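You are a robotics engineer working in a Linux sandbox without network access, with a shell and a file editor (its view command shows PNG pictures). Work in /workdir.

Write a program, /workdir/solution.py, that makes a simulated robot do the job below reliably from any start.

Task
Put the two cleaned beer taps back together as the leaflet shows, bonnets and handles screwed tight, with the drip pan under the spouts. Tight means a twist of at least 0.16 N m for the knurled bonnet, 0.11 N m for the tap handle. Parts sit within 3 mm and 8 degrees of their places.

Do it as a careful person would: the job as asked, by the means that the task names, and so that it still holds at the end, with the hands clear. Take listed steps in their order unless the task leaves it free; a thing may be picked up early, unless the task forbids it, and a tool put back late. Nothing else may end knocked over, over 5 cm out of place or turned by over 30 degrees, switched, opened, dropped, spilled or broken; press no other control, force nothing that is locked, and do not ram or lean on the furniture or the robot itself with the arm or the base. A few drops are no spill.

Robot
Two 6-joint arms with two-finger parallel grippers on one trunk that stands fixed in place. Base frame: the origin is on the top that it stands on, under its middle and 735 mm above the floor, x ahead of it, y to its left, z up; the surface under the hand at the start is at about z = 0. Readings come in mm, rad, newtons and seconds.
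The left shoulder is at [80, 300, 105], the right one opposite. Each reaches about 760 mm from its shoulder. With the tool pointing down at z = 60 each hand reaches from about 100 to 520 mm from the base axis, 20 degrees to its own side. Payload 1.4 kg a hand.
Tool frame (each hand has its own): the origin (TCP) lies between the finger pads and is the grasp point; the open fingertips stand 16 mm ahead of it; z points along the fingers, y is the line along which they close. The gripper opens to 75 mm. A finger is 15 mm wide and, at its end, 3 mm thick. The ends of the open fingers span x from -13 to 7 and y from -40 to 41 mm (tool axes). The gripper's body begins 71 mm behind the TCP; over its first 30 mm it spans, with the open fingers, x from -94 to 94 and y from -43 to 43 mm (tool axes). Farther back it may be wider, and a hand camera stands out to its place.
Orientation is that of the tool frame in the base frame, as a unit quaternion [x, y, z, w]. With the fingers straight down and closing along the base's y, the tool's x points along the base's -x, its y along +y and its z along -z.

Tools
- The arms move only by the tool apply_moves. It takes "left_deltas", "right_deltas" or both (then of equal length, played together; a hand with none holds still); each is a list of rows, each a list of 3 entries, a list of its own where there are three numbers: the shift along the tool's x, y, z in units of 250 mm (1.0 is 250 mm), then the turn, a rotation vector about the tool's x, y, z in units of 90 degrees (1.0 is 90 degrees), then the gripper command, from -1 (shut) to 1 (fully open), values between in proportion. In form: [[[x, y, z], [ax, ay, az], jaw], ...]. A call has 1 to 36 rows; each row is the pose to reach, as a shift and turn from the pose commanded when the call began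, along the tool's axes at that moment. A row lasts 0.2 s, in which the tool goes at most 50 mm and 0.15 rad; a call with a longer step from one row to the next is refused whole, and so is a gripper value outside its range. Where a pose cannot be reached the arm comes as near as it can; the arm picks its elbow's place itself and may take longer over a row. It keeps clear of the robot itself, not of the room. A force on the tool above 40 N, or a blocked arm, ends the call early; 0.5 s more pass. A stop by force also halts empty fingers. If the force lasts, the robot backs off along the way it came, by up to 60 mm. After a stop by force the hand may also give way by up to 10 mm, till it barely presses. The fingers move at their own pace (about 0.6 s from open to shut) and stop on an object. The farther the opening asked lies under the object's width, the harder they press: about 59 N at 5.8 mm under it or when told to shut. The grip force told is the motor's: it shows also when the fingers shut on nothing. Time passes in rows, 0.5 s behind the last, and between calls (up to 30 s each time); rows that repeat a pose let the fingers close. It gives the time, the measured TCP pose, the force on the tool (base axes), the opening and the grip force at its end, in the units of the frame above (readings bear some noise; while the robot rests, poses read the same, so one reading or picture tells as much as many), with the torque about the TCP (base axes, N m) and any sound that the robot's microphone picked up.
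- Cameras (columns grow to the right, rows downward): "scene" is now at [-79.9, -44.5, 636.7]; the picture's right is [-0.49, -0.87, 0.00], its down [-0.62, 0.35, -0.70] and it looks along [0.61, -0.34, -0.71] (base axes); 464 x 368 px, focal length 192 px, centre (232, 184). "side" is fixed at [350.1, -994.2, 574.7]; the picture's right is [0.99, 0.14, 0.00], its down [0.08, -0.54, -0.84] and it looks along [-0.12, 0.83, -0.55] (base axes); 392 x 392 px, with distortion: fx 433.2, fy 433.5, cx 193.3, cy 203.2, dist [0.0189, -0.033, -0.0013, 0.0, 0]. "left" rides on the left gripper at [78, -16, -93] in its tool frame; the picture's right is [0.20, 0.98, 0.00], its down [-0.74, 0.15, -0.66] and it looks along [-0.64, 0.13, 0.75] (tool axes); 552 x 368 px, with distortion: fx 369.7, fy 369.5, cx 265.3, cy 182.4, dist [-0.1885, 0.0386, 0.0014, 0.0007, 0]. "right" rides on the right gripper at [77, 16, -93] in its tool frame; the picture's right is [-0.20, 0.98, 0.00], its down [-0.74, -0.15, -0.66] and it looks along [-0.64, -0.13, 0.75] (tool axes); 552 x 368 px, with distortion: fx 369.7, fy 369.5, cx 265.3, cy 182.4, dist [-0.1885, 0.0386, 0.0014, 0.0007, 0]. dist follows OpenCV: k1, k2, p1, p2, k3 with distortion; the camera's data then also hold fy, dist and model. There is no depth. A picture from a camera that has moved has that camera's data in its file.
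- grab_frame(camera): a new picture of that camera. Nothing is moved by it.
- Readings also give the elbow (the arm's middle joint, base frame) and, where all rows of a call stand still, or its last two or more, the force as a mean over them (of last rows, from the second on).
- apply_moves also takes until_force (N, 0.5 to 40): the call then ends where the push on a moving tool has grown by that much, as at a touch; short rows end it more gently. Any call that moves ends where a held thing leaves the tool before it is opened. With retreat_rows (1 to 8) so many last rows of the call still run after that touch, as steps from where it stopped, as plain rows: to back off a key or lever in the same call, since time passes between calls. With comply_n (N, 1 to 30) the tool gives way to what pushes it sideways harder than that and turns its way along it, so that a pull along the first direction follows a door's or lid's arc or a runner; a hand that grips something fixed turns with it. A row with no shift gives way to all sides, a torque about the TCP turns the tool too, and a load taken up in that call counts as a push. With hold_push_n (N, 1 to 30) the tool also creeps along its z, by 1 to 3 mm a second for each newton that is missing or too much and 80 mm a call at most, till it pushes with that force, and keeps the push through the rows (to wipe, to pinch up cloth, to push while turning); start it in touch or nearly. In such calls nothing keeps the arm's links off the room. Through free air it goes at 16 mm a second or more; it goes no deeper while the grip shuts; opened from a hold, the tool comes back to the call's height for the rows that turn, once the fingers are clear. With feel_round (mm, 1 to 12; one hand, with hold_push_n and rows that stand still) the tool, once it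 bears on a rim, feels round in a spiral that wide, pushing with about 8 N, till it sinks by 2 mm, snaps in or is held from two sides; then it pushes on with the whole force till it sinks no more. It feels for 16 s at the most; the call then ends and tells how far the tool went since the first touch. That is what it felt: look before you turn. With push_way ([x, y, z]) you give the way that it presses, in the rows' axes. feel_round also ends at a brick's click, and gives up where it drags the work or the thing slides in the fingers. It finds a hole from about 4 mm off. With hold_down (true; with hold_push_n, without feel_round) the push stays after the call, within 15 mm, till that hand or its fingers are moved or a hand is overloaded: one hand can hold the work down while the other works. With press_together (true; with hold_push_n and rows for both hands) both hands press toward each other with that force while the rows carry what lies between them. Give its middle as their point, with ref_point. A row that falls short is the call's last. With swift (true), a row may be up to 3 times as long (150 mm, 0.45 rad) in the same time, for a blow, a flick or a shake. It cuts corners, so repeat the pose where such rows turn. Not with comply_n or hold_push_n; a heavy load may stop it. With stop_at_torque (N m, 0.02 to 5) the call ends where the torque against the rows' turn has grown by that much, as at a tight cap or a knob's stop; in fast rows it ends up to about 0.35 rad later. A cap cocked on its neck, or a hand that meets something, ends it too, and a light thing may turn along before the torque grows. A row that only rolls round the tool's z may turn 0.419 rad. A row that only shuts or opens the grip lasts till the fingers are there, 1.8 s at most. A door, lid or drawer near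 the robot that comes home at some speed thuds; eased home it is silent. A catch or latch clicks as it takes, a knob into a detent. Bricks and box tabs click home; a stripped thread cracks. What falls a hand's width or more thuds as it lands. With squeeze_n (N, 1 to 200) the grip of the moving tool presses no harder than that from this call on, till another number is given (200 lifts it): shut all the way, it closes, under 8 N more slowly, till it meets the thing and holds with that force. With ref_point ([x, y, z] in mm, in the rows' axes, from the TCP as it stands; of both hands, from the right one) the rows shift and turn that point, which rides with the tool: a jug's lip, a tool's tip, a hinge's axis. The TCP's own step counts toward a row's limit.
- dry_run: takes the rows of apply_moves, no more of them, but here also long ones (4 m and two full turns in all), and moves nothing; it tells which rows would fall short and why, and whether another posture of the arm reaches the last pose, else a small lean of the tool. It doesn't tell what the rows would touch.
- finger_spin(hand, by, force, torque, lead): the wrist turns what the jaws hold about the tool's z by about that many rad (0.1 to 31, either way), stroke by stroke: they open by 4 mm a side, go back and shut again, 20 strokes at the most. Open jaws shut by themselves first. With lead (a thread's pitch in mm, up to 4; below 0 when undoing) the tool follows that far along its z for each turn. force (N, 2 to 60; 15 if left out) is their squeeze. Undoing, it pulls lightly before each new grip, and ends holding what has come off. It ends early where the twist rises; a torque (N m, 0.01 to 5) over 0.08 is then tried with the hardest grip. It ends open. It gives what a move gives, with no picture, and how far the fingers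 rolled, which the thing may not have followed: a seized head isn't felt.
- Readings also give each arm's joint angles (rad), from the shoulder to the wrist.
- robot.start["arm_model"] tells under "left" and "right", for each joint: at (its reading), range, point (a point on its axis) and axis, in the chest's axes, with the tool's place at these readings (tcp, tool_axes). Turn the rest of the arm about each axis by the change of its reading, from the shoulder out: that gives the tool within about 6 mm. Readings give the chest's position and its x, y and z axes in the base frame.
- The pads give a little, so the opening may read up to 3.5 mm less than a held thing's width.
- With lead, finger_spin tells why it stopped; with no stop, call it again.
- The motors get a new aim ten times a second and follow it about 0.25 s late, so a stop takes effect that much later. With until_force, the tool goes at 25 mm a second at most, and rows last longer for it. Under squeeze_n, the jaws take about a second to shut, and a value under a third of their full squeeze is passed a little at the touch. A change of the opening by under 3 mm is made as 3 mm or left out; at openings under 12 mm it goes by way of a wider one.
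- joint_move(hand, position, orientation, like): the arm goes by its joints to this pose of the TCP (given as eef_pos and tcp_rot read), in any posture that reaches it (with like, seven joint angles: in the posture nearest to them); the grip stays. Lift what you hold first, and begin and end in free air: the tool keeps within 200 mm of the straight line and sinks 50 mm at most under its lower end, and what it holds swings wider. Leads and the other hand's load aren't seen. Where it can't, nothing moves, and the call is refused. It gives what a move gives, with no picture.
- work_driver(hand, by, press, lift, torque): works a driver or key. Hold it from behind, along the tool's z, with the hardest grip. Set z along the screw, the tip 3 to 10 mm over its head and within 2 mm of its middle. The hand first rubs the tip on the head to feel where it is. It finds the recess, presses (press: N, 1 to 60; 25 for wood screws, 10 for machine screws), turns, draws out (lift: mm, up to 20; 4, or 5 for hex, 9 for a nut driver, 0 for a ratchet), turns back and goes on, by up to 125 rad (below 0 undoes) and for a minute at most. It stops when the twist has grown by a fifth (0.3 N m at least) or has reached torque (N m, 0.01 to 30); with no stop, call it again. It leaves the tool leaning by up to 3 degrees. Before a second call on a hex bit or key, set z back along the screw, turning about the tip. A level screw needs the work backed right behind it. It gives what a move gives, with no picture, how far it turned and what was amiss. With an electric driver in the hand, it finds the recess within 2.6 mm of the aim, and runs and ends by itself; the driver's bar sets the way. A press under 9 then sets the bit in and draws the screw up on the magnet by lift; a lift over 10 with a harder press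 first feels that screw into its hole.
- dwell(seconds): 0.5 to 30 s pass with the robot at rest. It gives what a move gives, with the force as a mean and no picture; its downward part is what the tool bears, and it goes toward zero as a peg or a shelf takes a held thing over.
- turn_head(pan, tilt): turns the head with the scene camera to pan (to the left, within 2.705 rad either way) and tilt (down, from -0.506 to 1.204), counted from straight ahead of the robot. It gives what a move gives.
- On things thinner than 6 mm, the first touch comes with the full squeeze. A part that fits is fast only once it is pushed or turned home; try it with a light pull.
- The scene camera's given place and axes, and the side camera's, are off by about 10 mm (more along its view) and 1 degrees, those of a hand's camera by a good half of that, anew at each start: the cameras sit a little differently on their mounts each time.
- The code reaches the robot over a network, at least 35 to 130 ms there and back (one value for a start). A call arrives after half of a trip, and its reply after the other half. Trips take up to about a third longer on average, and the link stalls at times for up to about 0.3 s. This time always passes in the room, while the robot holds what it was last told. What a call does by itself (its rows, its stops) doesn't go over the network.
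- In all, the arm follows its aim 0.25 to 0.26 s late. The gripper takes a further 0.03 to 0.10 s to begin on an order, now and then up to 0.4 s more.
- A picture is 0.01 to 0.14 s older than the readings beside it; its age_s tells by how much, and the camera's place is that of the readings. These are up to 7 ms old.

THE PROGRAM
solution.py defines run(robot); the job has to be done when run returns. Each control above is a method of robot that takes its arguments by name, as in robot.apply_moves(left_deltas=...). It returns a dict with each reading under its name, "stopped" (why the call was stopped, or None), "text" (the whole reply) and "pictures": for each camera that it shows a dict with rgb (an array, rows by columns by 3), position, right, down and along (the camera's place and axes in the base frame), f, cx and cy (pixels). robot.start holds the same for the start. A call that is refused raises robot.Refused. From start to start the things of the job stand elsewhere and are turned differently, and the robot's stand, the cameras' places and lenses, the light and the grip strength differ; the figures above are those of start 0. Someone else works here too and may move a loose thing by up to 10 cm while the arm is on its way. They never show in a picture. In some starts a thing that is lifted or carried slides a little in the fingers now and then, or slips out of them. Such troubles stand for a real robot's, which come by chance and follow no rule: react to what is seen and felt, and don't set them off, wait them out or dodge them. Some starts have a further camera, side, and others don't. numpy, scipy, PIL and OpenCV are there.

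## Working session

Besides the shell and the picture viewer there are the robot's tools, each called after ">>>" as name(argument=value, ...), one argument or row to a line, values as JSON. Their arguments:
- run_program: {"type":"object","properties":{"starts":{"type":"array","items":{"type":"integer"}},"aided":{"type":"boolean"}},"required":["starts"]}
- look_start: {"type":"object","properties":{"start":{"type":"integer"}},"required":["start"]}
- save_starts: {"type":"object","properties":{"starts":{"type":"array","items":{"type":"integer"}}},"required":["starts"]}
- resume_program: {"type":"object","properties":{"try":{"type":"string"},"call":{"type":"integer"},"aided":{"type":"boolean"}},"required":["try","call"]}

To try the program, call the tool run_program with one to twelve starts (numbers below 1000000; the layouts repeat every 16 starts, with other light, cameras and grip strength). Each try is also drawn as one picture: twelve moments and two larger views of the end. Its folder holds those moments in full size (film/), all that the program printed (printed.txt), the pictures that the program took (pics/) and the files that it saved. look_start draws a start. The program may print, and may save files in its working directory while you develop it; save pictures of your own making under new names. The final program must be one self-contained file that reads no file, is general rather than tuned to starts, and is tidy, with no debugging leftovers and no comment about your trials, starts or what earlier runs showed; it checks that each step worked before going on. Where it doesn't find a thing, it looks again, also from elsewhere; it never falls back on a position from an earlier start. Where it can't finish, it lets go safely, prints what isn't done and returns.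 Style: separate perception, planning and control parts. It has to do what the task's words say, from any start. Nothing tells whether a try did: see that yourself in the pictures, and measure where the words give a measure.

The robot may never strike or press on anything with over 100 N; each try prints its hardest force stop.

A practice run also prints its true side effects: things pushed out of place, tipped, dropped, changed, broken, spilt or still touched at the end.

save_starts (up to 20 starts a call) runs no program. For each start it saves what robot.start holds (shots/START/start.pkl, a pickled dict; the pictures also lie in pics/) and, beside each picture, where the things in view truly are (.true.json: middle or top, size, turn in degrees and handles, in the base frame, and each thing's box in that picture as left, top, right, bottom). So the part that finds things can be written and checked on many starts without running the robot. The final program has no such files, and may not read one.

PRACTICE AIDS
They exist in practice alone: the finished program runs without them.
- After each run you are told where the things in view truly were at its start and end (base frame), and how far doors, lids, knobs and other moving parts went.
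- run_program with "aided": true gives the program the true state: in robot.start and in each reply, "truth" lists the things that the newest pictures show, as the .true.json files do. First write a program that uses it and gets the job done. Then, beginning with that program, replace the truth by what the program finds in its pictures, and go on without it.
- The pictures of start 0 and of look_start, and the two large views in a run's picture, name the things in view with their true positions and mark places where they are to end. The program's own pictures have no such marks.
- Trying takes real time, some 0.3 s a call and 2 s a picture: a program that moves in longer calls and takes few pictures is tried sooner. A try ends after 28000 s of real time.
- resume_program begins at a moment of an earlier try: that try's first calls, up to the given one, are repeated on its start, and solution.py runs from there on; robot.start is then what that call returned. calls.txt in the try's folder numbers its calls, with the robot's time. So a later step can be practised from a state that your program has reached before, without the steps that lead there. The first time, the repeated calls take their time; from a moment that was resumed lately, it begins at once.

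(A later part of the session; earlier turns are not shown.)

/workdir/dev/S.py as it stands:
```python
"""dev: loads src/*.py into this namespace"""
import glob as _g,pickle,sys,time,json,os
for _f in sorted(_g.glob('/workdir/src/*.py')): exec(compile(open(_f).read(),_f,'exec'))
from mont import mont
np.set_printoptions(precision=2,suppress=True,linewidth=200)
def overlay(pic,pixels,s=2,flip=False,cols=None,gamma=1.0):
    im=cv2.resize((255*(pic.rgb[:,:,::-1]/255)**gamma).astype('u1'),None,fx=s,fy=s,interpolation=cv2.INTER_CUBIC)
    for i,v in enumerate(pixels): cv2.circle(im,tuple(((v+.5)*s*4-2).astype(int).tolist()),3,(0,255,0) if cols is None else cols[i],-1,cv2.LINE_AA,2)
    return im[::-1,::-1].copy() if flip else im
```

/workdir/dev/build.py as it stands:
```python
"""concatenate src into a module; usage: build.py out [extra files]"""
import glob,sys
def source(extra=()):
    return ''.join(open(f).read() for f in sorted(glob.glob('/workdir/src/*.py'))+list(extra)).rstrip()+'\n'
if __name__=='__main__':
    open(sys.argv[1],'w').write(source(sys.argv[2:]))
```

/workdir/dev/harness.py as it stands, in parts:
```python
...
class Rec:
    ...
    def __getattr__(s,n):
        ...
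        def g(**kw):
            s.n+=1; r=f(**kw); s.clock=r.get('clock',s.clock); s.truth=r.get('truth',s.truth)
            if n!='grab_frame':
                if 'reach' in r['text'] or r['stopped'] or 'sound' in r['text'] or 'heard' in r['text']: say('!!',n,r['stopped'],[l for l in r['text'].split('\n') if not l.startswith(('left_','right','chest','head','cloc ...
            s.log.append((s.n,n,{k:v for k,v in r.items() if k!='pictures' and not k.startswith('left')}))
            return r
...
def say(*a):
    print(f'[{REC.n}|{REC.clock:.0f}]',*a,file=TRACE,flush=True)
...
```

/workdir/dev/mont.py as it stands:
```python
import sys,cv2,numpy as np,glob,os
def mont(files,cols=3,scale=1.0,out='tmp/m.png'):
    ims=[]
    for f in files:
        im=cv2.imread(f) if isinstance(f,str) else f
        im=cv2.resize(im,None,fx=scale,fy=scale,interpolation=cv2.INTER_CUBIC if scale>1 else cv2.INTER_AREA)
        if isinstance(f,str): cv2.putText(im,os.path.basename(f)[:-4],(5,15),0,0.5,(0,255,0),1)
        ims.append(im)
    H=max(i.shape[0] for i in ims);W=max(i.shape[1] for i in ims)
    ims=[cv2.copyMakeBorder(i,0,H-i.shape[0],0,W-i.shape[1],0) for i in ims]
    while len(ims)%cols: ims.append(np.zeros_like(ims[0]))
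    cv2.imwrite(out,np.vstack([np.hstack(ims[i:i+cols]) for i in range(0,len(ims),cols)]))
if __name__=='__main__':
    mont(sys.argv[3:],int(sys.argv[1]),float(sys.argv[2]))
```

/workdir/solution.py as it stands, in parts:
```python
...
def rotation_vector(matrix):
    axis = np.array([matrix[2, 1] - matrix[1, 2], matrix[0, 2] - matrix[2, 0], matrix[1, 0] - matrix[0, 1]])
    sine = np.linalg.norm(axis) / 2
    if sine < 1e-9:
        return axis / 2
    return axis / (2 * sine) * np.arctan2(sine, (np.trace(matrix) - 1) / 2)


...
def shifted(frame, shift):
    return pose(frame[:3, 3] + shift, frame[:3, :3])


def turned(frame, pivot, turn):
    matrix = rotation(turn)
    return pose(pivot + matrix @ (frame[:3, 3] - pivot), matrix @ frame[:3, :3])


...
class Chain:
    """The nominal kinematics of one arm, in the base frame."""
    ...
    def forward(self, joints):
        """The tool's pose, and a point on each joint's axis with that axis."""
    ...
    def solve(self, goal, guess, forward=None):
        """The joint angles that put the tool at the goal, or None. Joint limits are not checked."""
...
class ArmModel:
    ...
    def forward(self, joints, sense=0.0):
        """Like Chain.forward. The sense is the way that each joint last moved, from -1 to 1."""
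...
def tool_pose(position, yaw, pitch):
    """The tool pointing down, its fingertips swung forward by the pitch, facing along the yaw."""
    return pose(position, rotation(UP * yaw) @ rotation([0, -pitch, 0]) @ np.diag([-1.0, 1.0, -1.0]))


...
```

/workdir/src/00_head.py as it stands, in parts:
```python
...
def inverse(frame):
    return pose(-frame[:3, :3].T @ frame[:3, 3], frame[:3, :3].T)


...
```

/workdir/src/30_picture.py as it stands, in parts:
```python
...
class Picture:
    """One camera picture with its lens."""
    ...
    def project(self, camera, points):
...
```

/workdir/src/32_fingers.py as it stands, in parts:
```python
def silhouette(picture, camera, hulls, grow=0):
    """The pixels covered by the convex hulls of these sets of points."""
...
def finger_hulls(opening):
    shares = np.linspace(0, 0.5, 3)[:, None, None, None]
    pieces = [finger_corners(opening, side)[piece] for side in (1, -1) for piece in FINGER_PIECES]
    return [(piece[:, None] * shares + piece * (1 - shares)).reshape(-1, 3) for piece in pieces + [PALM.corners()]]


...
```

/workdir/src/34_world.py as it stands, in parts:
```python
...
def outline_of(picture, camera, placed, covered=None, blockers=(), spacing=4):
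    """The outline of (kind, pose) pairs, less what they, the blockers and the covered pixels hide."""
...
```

>>> run_program(
  starts=[0],
  aided=true,
)

```text
start 0: the program ran to its end; ended at 112 s after 69 calls; force stops 0; side effects: none; picture: runs/010_start0/film.png
truly, at the start (base frame, mm): tap seal middle [280.0, -100.0, 19.0], turned -90.0 degrees; tap lever middle [355.0, -100.0, 42.0], turned -90.0 degrees; bearing ring middle [280.0, -35.0, 20.0], turned -90.0 degrees; tap seal middle [280.0, -420.0, 19.0], turned -90.0 degrees; tap lever middle [355.0, -420.0, 42.0], turned 0.0 degrees; bearing ring middle [280.0, -485.0, 20.0], turned -90.0 degrees; drip pan middle [350.0, -570.0, 18.0], turned 0.0 degrees; knurled bonnet middle [360.0, -20.0, 19.0], turned -90.0 degrees; tap handle middle [440.0, -60.0, 53.0], turned -90.0 degrees; knurled bonnet middle [360.0, -500.0, 19.0], turned -90.0 degrees; tap handle middle [440.0, -460.0, 53.0], turned -90.0 degrees; wash basket middle [355.0, 302.0, 50.0], turned 0.0 degrees; tap leaflet middle [641.0, 87.0, 133.0], turned -84.0 degrees; tap board middle [350.0, -260.0, 13.0], turned -90.0 degrees; tap stand middle [377.0, -266.0, 77.0], turned -90.0 degrees; small wooden bin middle [425.0, -790.0, 38.0], turned -90.0 degrees
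truly, at the end (base frame, mm): tap lever middle [355.0, -100.0, 42.0], turned -90.0 degrees; tap seal middle [280.0, -420.0, 19.0], turned -90.0 degrees; tap lever middle [355.0, -420.0, 42.0], turned 0.0 degrees; bearing ring middle [280.0, -485.0, 20.0], turned -90.0 degrees; drip pan middle [350.0, -570.0, 18.0], turned 0.0 degrees; knurled bonnet middle [360.0, -20.0, 19.0], turned -90.0 degrees; tap handle middle [440.0, -60.0, 53.0], turned -90.0 degrees; knurled bonnet middle [360.0, -500.0, 19.0], turned -90.0 degrees; tap handle middle [440.0, -460.0, 53.0], turned -90.0 degrees; wash basket middle [355.0, 302.0, 50.0], turned 0.0 degrees; tap board middle [350.0, -260.0, 13.0], turned -90.0 degrees; tap stand middle [377.0, -266.0, 77.0], turned -90.0 degrees; tap leaflet middle [641.0, 87.0, 133.0], turned -84.0 degrees; small wooden bin middle [425.0, -790.0, 38.0], turned -90.0 degrees
ck survey 35
real 146 cpu 10 calls 69
```

```bash
cd /workdir && cut -c1-260 runs/010_start0/trace.txt; ls runs/010_start0/pics | grep side.png | tr '\n' ' '; cat > dev/sv.py <<'E'
"""show saved views: sv.py run cols scale idx[,idx..] [crop x0,y0,x1,y1 in flipped px] [plain]"""
from S import *
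import glob
def load(run,n):
    d=pickle.load(open(f'runs/{run}/view{n:04d}.pkl','rb')); f,c,k=d['lens']
    d['pic']=Picture(dict(rgb=cv2.imdecode(d['jpg'],1),f=f[0],fy=f[1],cx=c[0],cy=c[1],dist=k,right=d['cam'][:3,0],down=d['cam'][:3,1],along=d['cam'][:3,2],position=d['cam'][:3,3])); return d
def views(run): return [int(f[-8:-4]) for f in sorted(glob.glob(f'runs/{run}/view*.pkl'))]
def show(run,n,s,crop=None,plain=False):
    d=load(run,n); pic=d['pic']; cov=silhouette(pic,d['mount'],finger_hulls(d['opening']),1); th=list(d['things'])
    if d['held']: th.append((d['held'][0],d['cam']@inverse(d['mount'])@d['held'][1]))
    o=outline_of(pic,d['cam'],th,cov,spacing=5); im=overlay(pic,[] if plain else o.pixels,s,True,[(255,0,255) if d['held'] and k==len(th)-1 else (0,255,0) for k in o.owners],.75)
    if crop=='tip':
        u=pic.size-1-pic.project(d['mount'],np.array([0,0,18.])); crop=[u[0]-90,u[1]-70,u[0]+90,u[1]+80]
    if crop=='tall':
        u=pic.size-1-pic.project(d['mount'],np.array([0,0,18.])); crop=[u[0]-90,68,u[0]+90,368]
    if crop: c=(np.array(crop)*s).astype(int); im=im[max(c[1],0):c[3],max(c[0],0):c[2]].copy()
    cv2.putText(im,str(n),(5,22),0,.8,(0,255,255),2); return im
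if __name__=='__main__':
    run=sys.argv[1]; V=views(run); idx=eval('['+sys.argv[4]+']'); idx=[V[i] if i<0 else i for i in idx]; crop=sys.argv[5] if len(sys.argv)>5 else 'all'
    mont([show(run,n,float(sys.argv[3]),None if crop=='all' else crop if crop in('tip','tall') else eval(crop),len(sys.argv)>6) for n in idx],int(sys.argv[2]),1)
E
python dev/mont.py 2 2.2 $(ls runs/010_start0/pics/*side.png | tail -4)
```

```text
[9|14] look [ 271.9 -298.1  201.2] corr [ -0.9  -6.9   0.4 -45.2  29.3  -5.6] st78
[11|16] look [ 265.8 -290.2  162.7] corr [ -7.9   0.5   1.1  -9.9   1.5 -59.4] st77
[13|19] look [ 261.2 -236.7  207.3] corr [-0.7 -1.6  0.5 -1.1 -4.4  2.4] st74 ho82 ho77
[15|21] look [ 241.8 -184.5  206.3] corr [-0.2 -0.7  0.6  1.  -2.8  3.2] st77 ho80 bo84
[17|22] look [ 203.6 -143.7  201. ] corr [-0.5 -0.6  0.1 -2.1 -2.2  3.5] st76 ho82 bo83 ha84 ri81
[19|24] look [ 187.5 -129.2  162.7] corr [-0.2 -0.3  0.2  1.3 -1.3  3. ] st78 ho84 bo84 ri80 se85
[21|26] look [ 226.7 -167.2  164.2] corr [-0.3  0.6 -0.3  0.3  1.6  2.2] st78 ho82 bo84 ha84 ri81 se82
[23|28] look [ 257.3 -213.1  165.1] corr [ 0.3  0.1  0.1 -0.7 -1.6 -0.4] st74 ho81 bo83 ha85 ri82 se83
[25|31] look [ 270.4 -350.5  205.5] corr [-0.3  0.4 -0.4  3.2  1.4 -0.5] st75 pa59 bo82 ho80 ri80 ha85
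[27|34] look [ 247.8 -405.8  207. ] corr [ 0.1  0.3  0.5 -1.1 -1.6  0.4] st72 pa54 bo81 ho74 ri83 ha84 pa75
[29|36] look [ 210.7 -453.8  204.2] corr [-0.3  0.1 -0.2 -0.4  1.2  0.5] pa57 bo79 ha84 pa70
[31|38] look [ 223.5 -440.   161.8] corr [ 0.4 -0.4 -0.2 -1.4  1.1 -2. ] st80 pa59 bo78 ho75 se80 ri81 pa74
[33|40] look [ 253.6 -388.1  163.8] corr [-0.8  0.5 -0.1  2.5  3.2  1.1] st76 pa52 bo82 ho81 se82 ri81 ha84 pa71
[35|42] look [ 274.4 -330.9  164.3] corr [ 0.5 -0.3  0.2 -0.6 -2.2 -0.4] st76 pa73 bo84 ho80 se81 ri84 ha85 pa83
[35|42] CHECKPOINT survey call 35
[35|42] stand [ 367.4 -272.3    0. ] -1.3 0 [0.4 0.6 0.1]
[35|42] bonnet [ 345.8 -507.    -0. ] 0.0 7 [0.6 0.6 0.1]
[35|42] holder [ 347.9 -105.9   -0. ] -0.0 3 [0.6 0.6 0.1]
[35|42] holder [ 342.2 -426.6   -0. ] -0.0 7 [0.5 0.6 0.1]
[35|42] seal [ 267.2 -425.1    7.7] -0.0 4 [0.6 0.5 0.7]
[35|42] ring [ 265.9 -490.4    7.6] 0.0 5 [0.7 0.7 0.7]
[35|42] bonnet [354.2 -25.9  -0. ] 0.0 5 [0.8 0.7 0.1]
[35|42] handle [ 426.6 -468.3   -0. ] -0.0 5 [0.6 0.8 0.1]
[35|42] handle [433.4 -67.4   0. ] 0.0 4 [0.8 0.8 0.1]
[35|42] ring [274.  -39.6   7.7] -0.0 5 [0.9 0.9 1. ]
[35|42] seal [ 272.5 -104.9    8.5] -0.0 4 [0.8 0.6 0.9]
[35|42] pan [ 332.7 -578.4    0. ] -1.5 5 [0.8 0.6 0.1]
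[37|46] look [ 325.9 -577.4   68.3] corr [-2.8 -1.6 -0.  -1.4  1.5 -2.8] bo84 pa76
[39|49] look [ 332.6 -577.1   71.7] corr [ 2.2  1.4  0.4  2.  -4.1  3.9] bo75 ha85 pa77
[41|52] look [ 331.1 -576.6   66.3] corr [ 0.6  0.2 -1.3  3.3  3.7  0.2] st82 bo82 ri81 ha84 pa68
[44|60] side [[  -1.     0.    -0.   239.5]
 [   0.     1.     0.  -559.5]
 [   0.     0.    -1.   107.5]
 [   0.     0.     0.     1. ]]
[46|65] side [[  -0.     1.     0.   240.5]
 [   1.     0.     0.  -559.5]
 [   0.     0.    -1.   109.6]
 [   0.     0.     0.     1. ]]
[48|67] side [[   0.     1.    -0.   239.6]
 [   1.    -0.     0.  -559.5]
 [   0.    -0.    -1.   110.8]
 [   0.     0.     0.     1. ]]
[50|72] side [[  -1.     0.    -0.   238. ]
 [   0.     1.     0.  -559.4]
 [   0.     0.    -1.   108.3]
 [   0.     0.     0.     1. ]]
[52|75] look [ 233.  -451.    60.6] corr [ 0.5 -0.3  0.6 -0.6 -1.9  0.9] st79 ho77 se82 ha84 pa62
[54|76] look [ 232.4 -447.1   34.2] corr [ 0.   0.3 -0.   1.1 -1.7 -0.6] st82 ho79 se84 ha84 pa61
[55|79] touch 22 [ 234.4 -449.1   21.4] tips 4.46 7.36 [ 0.4 -1.3  0.3]
[56|81] touch 20 [ 233.9 -448.7   18.1] tips 1.22 4.13 [ 0.2 -0.4  0.3]
[57|84] touch 18 [ 233.5 -448.3   16.9] tips -0.07 2.9 [-0.5  0.4 -0.1]
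[58|86] touch 16 [ 233.6 -448.4   16.8] tips -0.15 2.82 [-1.7  0.4  1. ]
[59|88] touch 14 [ 233.6 -448.4   16.7] tips -0.25 2.72 [-0.5  0.4  1.6]
[60|91] touch 12 [ 233.7 -448.3   16.4] tips -0.53 2.44 [-2.   2.5  4.1]
[61|93] touch 10 [ 233.6 -448.3   16.4] tips -0.53 2.44 [-1.2  1.1  5.4]
[62|96] touch 8 [ 233.5 -448.3   16.3] tips -0.62 2.37 [-0.9  0.3  8.2]
[63|98] touch 6 [ 233.6 -448.5   16.3] tips -0.61 2.37 [ 0.9 -0.3  8.2]
[64|98] look [ 233.7 -449.    16.7] corr [ 0.  -0.5  0.4 -0.1 -1.1 -3.1] ho79 se84 pa60
[66|100] clock: 100.4
left_eef_pos: [397.7, 294.1, 123.0]
left_tcp_rot: [-0.002, 1.0, -0.006, -0.001]
left_ft_force: [0.0, 0.5, 0.1]
left_torque: [0.02, -0.01, -0.01]
left_opening: 75.0
left_finger_force: 0.0
left_joint angles: [0.01, 0.433, 0.0, 1.306, 1.405, 1.559, 0.014]
left_elbow: [190.9, 298.9, 344.9]
right_eef_pos: [248.4, -450.8, 91.4]
right_tcp_rot: [0.274, 0.955, -0.015, 0.113]
right_ft_force: [-
[66|100] [ 0.2 -0.5  0.4 17.3  1.1  0.9]
[67|104] [ 0.6  0.3  3.3 -3.4 -0.1 -1.9]
[68|108] [ 3.1 -2.7  1.9  0.9  0.5  0.5]
[69|112] [-1.6  4.9 -0.  -0.4 -0.6 -1.7]
000_side.png 053_side.png 056_side.png 058_side.png 061_side.png 
```

View /workdir/tmp/m.png

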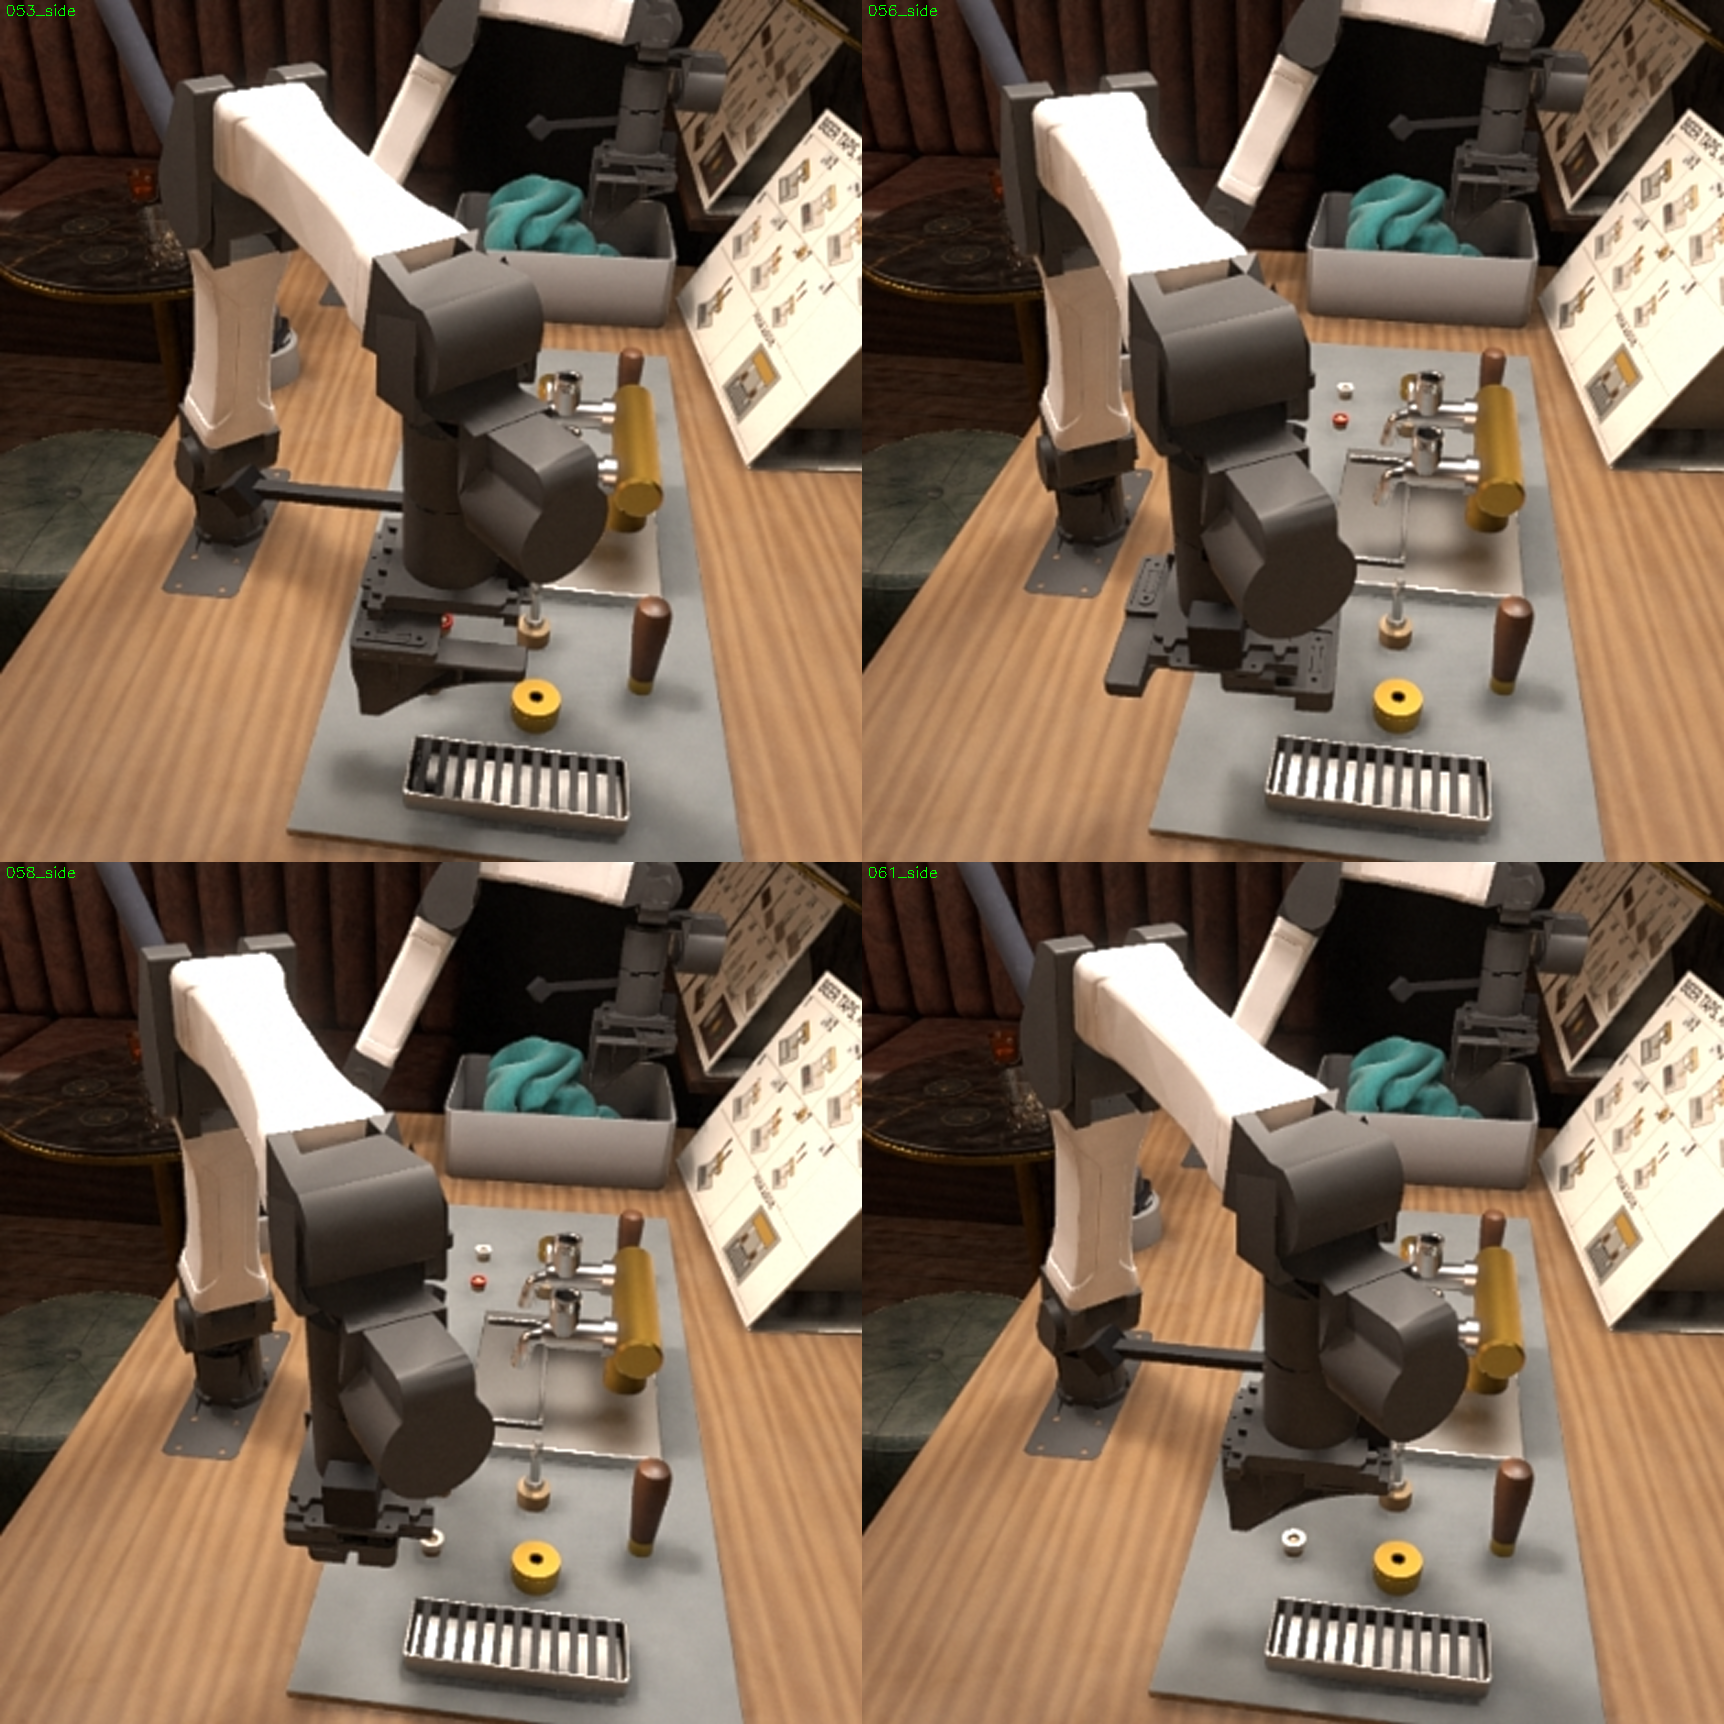

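```bash
cd /workdir
cat > dev/e2.py <<'E'
def main(robot):
    ch=Chain(robot.start,'right'); back=inverse(ch.forward(ch.rest)[0]); rad=np.radians
    def row(T):
        s=back@T; return [(s[:3,3]/250).tolist(),(rotation_vector(s[:3,:3])/(np.pi/2)).tolist(),0.]
    for r,z in ((220,42),(250,45),(280,100)):
        for yaw in (-90,-45,0,45,90):
            p=np.array([60+r,-265,z]); T0=tool_pose(p,rad(yaw),0); rows=[row(shifted(tool_pose(p,0,0),[0,0,30]))]; L=list(range(0,57,4)); Q=[]; q=np.array([0,.2,1.7,1.2,1.57,-rad(yaw)])
            for l in L:
                T=turned(T0,p,[0,-rad(l),0]); rows.append(row(T)); q=ch.solve(T,q); Q.append(q)
            t=robot.dry_run(right_deltas=rows)['text']; say(r,z,yaw,t[:330].replace('\n',' | ')); say('   j3',[round(float(q[2]),2) for q in Q])
E
python dev/build.py solution.py dev/harness.py dev/e2.py; sed -i "s/if n!='grab_frame':/if n not in ('grab_frame','dry_run'):/" dev/harness.py solution.py; python dev/sv.py 010_start0 2 2 35,37,39,41
```

```text
(no output)
```

>>> run_program(
  starts=[0],
  aided=true,
)

```text
start 0: the program ran to its end; ended at 1 s after 15 calls; force stops 0; side effects: none; picture: runs/011_start0/film.png
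truly, at the start (base frame, mm): tap seal middle [280.0, -100.0, 19.0], turned -90.0 degrees; tap lever middle [355.0, -100.0, 42.0], turned -90.0 degrees; bearing ring middle [280.0, -35.0, 20.0], turned -90.0 degrees; tap seal middle [280.0, -420.0, 19.0], turned -90.0 degrees; tap lever middle [355.0, -420.0, 42.0], turned 0.0 degrees; bearing ring middle [280.0, -485.0, 20.0], turned -90.0 degrees; drip pan middle [350.0, -570.0, 18.0], turned 0.0 degrees; knurled bonnet middle [360.0, -20.0, 19.0], turned -90.0 degrees; tap handle middle [440.0, -60.0, 53.0], turned -90.0 degrees; knurled bonnet middle [360.0, -500.0, 19.0], turned -90.0 degrees; tap handle middle [440.0, -460.0, 53.0], turned -90.0 degrees; wash basket middle [355.0, 302.0, 50.0], turned 0.0 degrees; tap leaflet middle [641.0, 87.0, 133.0], turned -84.0 degrees; tap board middle [350.0, -260.0, 13.0], turned -90.0 degrees; tap stand middle [377.0, -266.0, 77.0], turned -90.0 degrees; small wooden bin middle [425.0, -790.0, 38.0], turned -90.0 degrees
truly, at the end (base frame, mm): tap seal middle [280.0, -100.0, 19.0], turned -90.0 degrees; tap lever middle [355.0, -100.0, 42.0], turned -90.0 degrees; bearing ring middle [280.0, -35.0, 20.0], turned -90.0 degrees; tap seal middle [280.0, -420.0, 19.0], turned -90.0 degrees; tap lever middle [355.0, -420.0, 42.0], turned 0.0 degrees; bearing ring middle [280.0, -485.0, 20.0], turned -90.0 degrees; drip pan middle [350.0, -570.0, 18.0], turned 0.0 degrees; knurled bonnet middle [360.0, -20.0, 19.0], turned -90.0 degrees; tap handle middle [440.0, -60.0, 53.0], turned -90.0 degrees; knurled bonnet middle [360.0, -500.0, 19.0], turned -90.0 degrees; tap handle middle [440.0, -460.0, 53.0], turned -90.0 degrees; wash basket middle [355.0, 302.0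, 50.0], turned 0.0 degrees; tap leaflet middle [641.0, 87.0, 133.0], turned -84.0 degrees; tap board middle [350.0, -260.0, 13.0], turned -90.0 degrees; tap stand middle [377.0, -266.0, 77.0], turned -90.0 degrees; small wooden bin middle [425.0, -790.0, 38.0], turned -90.0 degrees
real 2 cpu 1 calls 15
```

View /workdir/tmp/m.png

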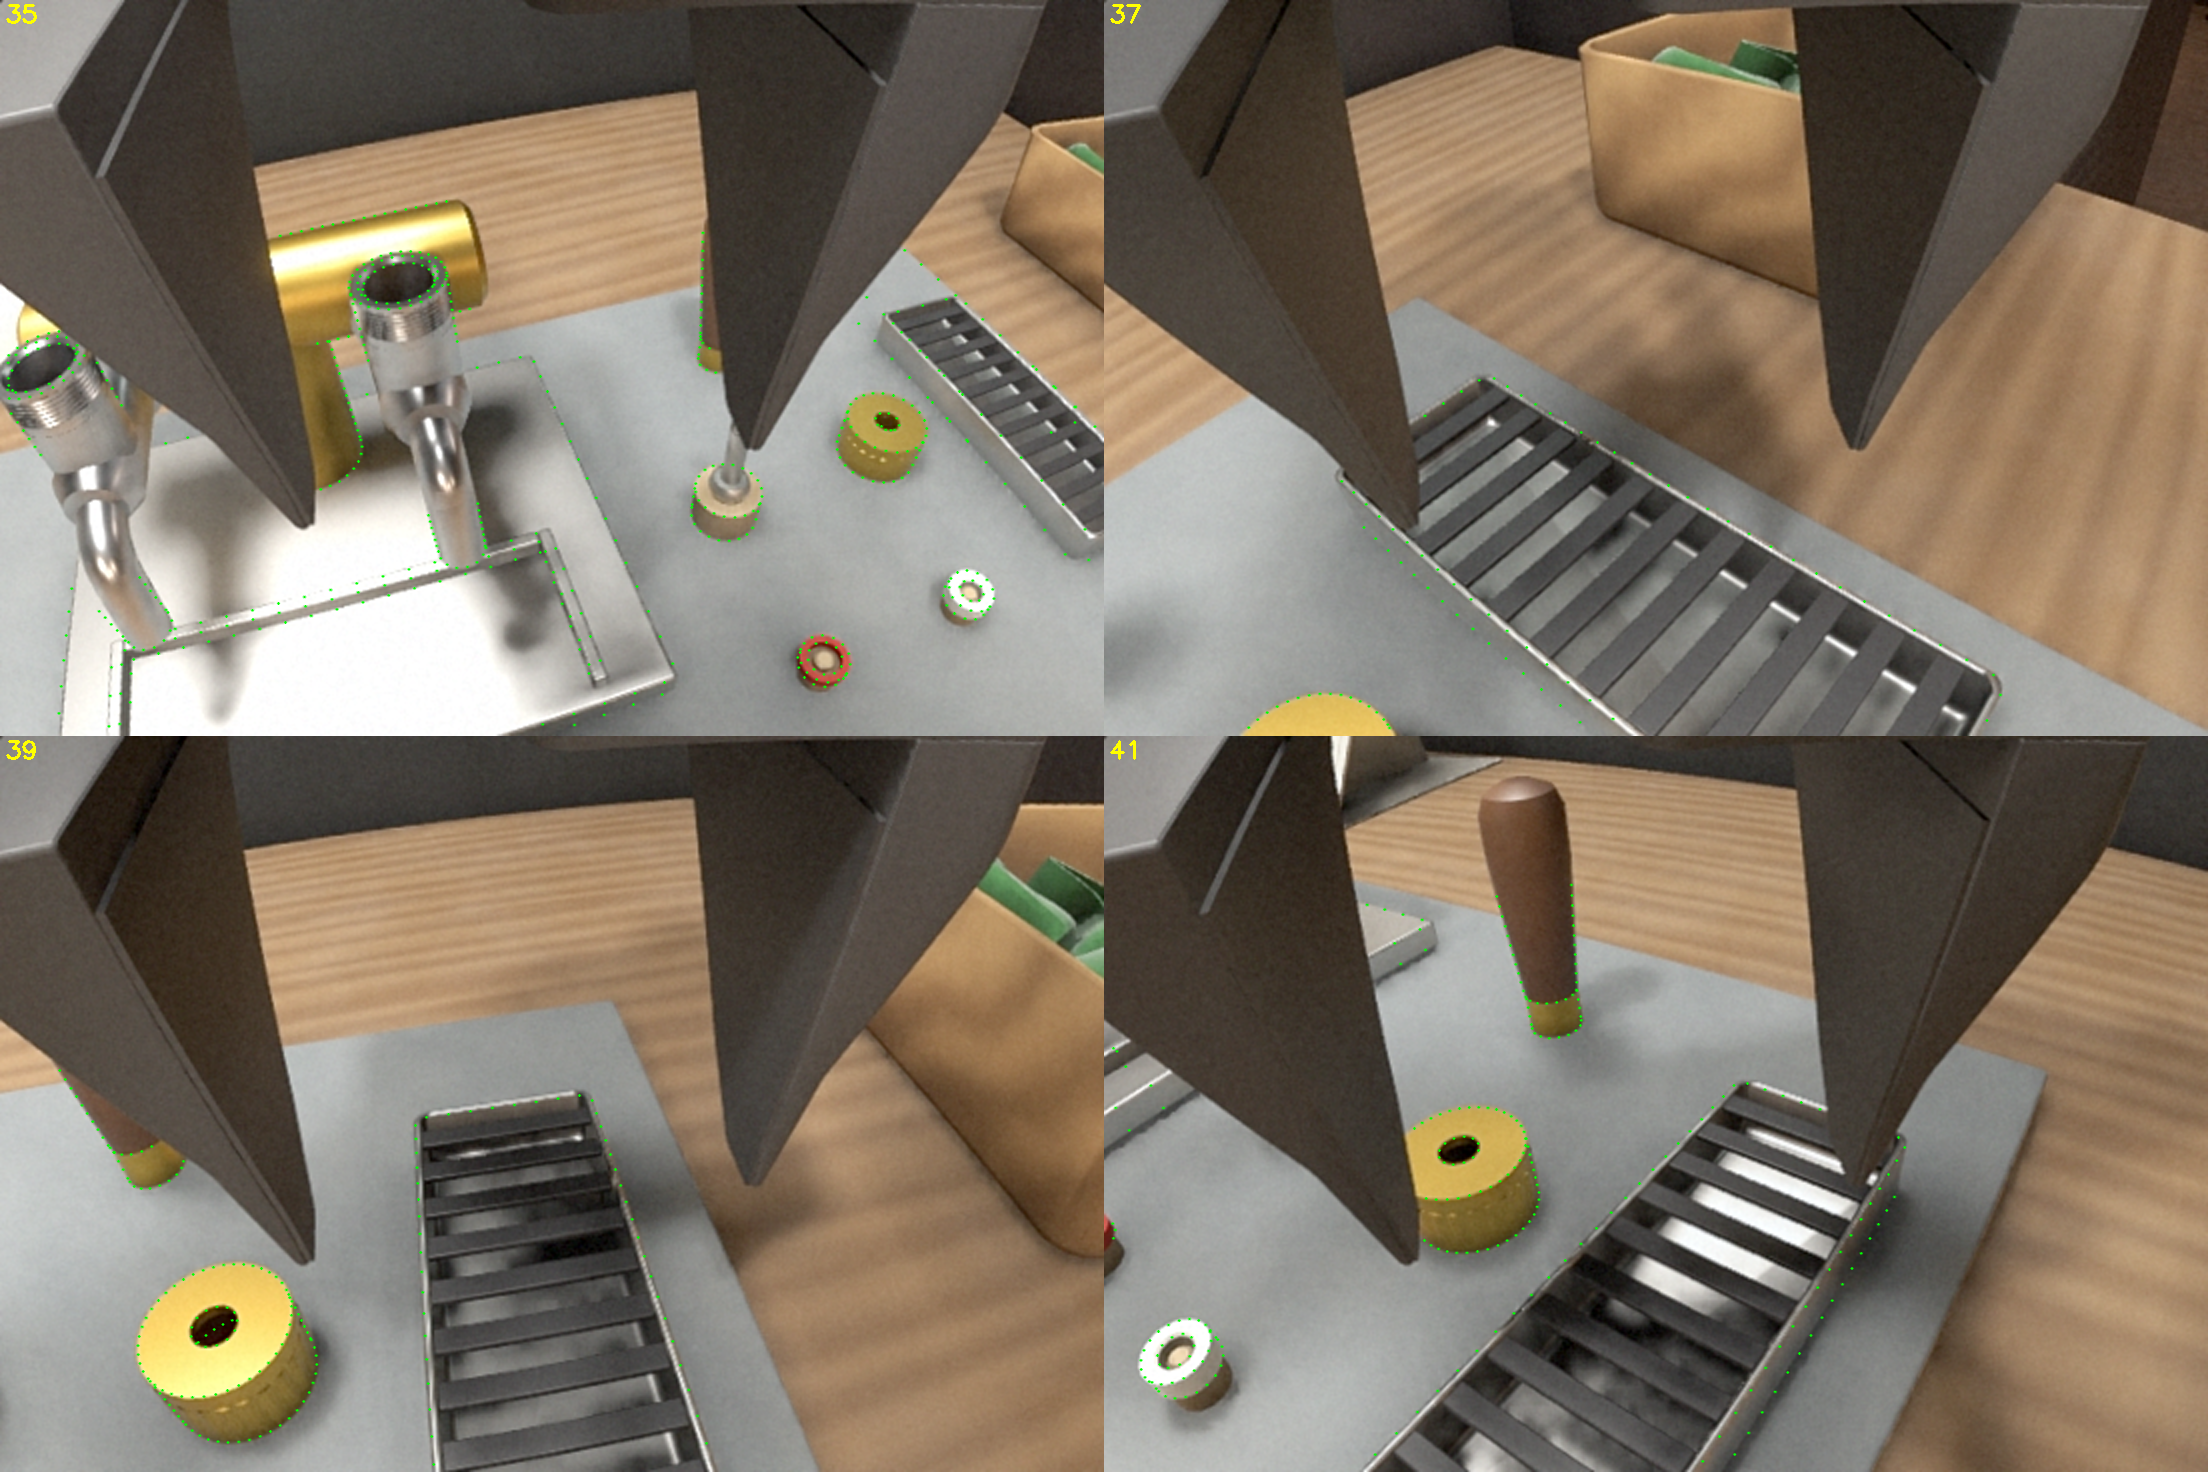

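```bash
cd /workdir && cut -c1-300 runs/011_start0/trace.txt | sed 's/^\[[^]]*\] //' | head -30
```

```text
220 42 -90 right hand would fall short: row 16 (row 16: the arm would meet the robot's body; short by 0.0 mm and 0.087 rad; no clear posture reaches the last pose from here; it does with the tool turned by [0.0, 0.262, 0.0] rad about the base axes)
   j3 [2.29, 2.35, 2.41, 2.47, 2.52, 2.58, 2.64, 2.7, 2.76, 2.82, 2.88, 2.93, 2.99, 3.05, 3.11]
220 42 -45 every row is in reach
   j3 [2.18, 2.24, 2.3, 2.35, 2.41, 2.47, 2.53, 2.59, 2.65, 2.71, 2.76, 2.82, 2.88, 2.94, 3.0]
220 42 0 every row is in reach
   j3 [2.13, 2.18, 2.24, 2.3, 2.35, 2.41, 2.47, 2.53, 2.59, 2.64, 2.7, 2.76, 2.82, 2.88, 2.94]
220 42 45 every row is in reach
   j3 [2.15, 2.21, 2.26, 2.32, 2.38, 2.43, 2.49, 2.55, 2.61, 2.66, 2.72, 2.78, 2.84, 2.89, 2.95]
220 42 90 every row is in reach
   j3 [2.25, 2.3, 2.36, 2.42, 2.47, 2.53, 2.58, 2.64, 2.7, 2.75, 2.81, 2.86, 2.92, 2.98, 3.03]
250 45 -90 every row is in reach
   j3 [2.18, 2.24, 2.3, 2.37, 2.43, 2.49, 2.56, 2.62, 2.68, 2.75, 2.81, 2.88, 2.94, 3.01, 3.07]
250 45 -45 every row is in reach
   j3 [2.06, 2.12, 2.18, 2.25, 2.31, 2.37, 2.44, 2.5, 2.56, 2.63, 2.69, 2.76, 2.82, 2.88, 2.95]
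250 45 0 every row is in reach
   j3 [2.0, 2.06, 2.12, 2.18, 2.25, 2.31, 2.37, 2.44, 2.5, 2.56, 2.63, 2.69, 2.76, 2.82, 2.89]
250 45 45 every row is in reach
   j3 [2.03, 2.09, 2.15, 2.21, 2.27, 2.34, 2.4, 2.46, 2.52, 2.59, 2.65, 2.71, 2.78, 2.84, 2.9]
250 45 90 every row is in reach
   j3 [2.13, 2.19, 2.26, 2.32, 2.38, 2.44, 2.5, 2.56, 2.62, 2.69, 2.75, 2.81, 2.87, 2.93, 2.99]
280 100 -90 every row is in reach
   j3 [1.89, 1.95, 2.02, 2.09, 2.15, 2.22, 2.29, 2.35, 2.42, 2.49, 2.55, 2.62, 2.69, 2.75, 2.82]
280 100 -45 every row is in reach
   j3 [1.76, 1.83, 1.89, 1.96, 2.02, 2.09, 2.16, 2.23, 2.29, 2.36, 2.43, 2.49, 2.56, 2.63, 2.7]
280 100 0 every row is in reach
   j3 [1.69, 1.76, 1.83, 1.89, 1.96, 2.03, 2.09, 2.16, 2.23, 2.3, 2.36, 2.43, 2.5, 2.57, 2.63]
280 100 45 every row is in reach
   j3 [1.73, 1.8, 1.86, 1.93, 1.99, 2.06, 2.13, 2.19, 2.26, 2.33, 2.39, 2.46, 2.53, 2.59, 2.66]
280 100 90 every row is in reach
   j3 [1.85, 1.91, 1.98, 2.04, 2.11, 2.17, 2.24, 2.3, 2.37, 2.44, 2.5, 2.57, 2.63, 2.7, 2.76]
```

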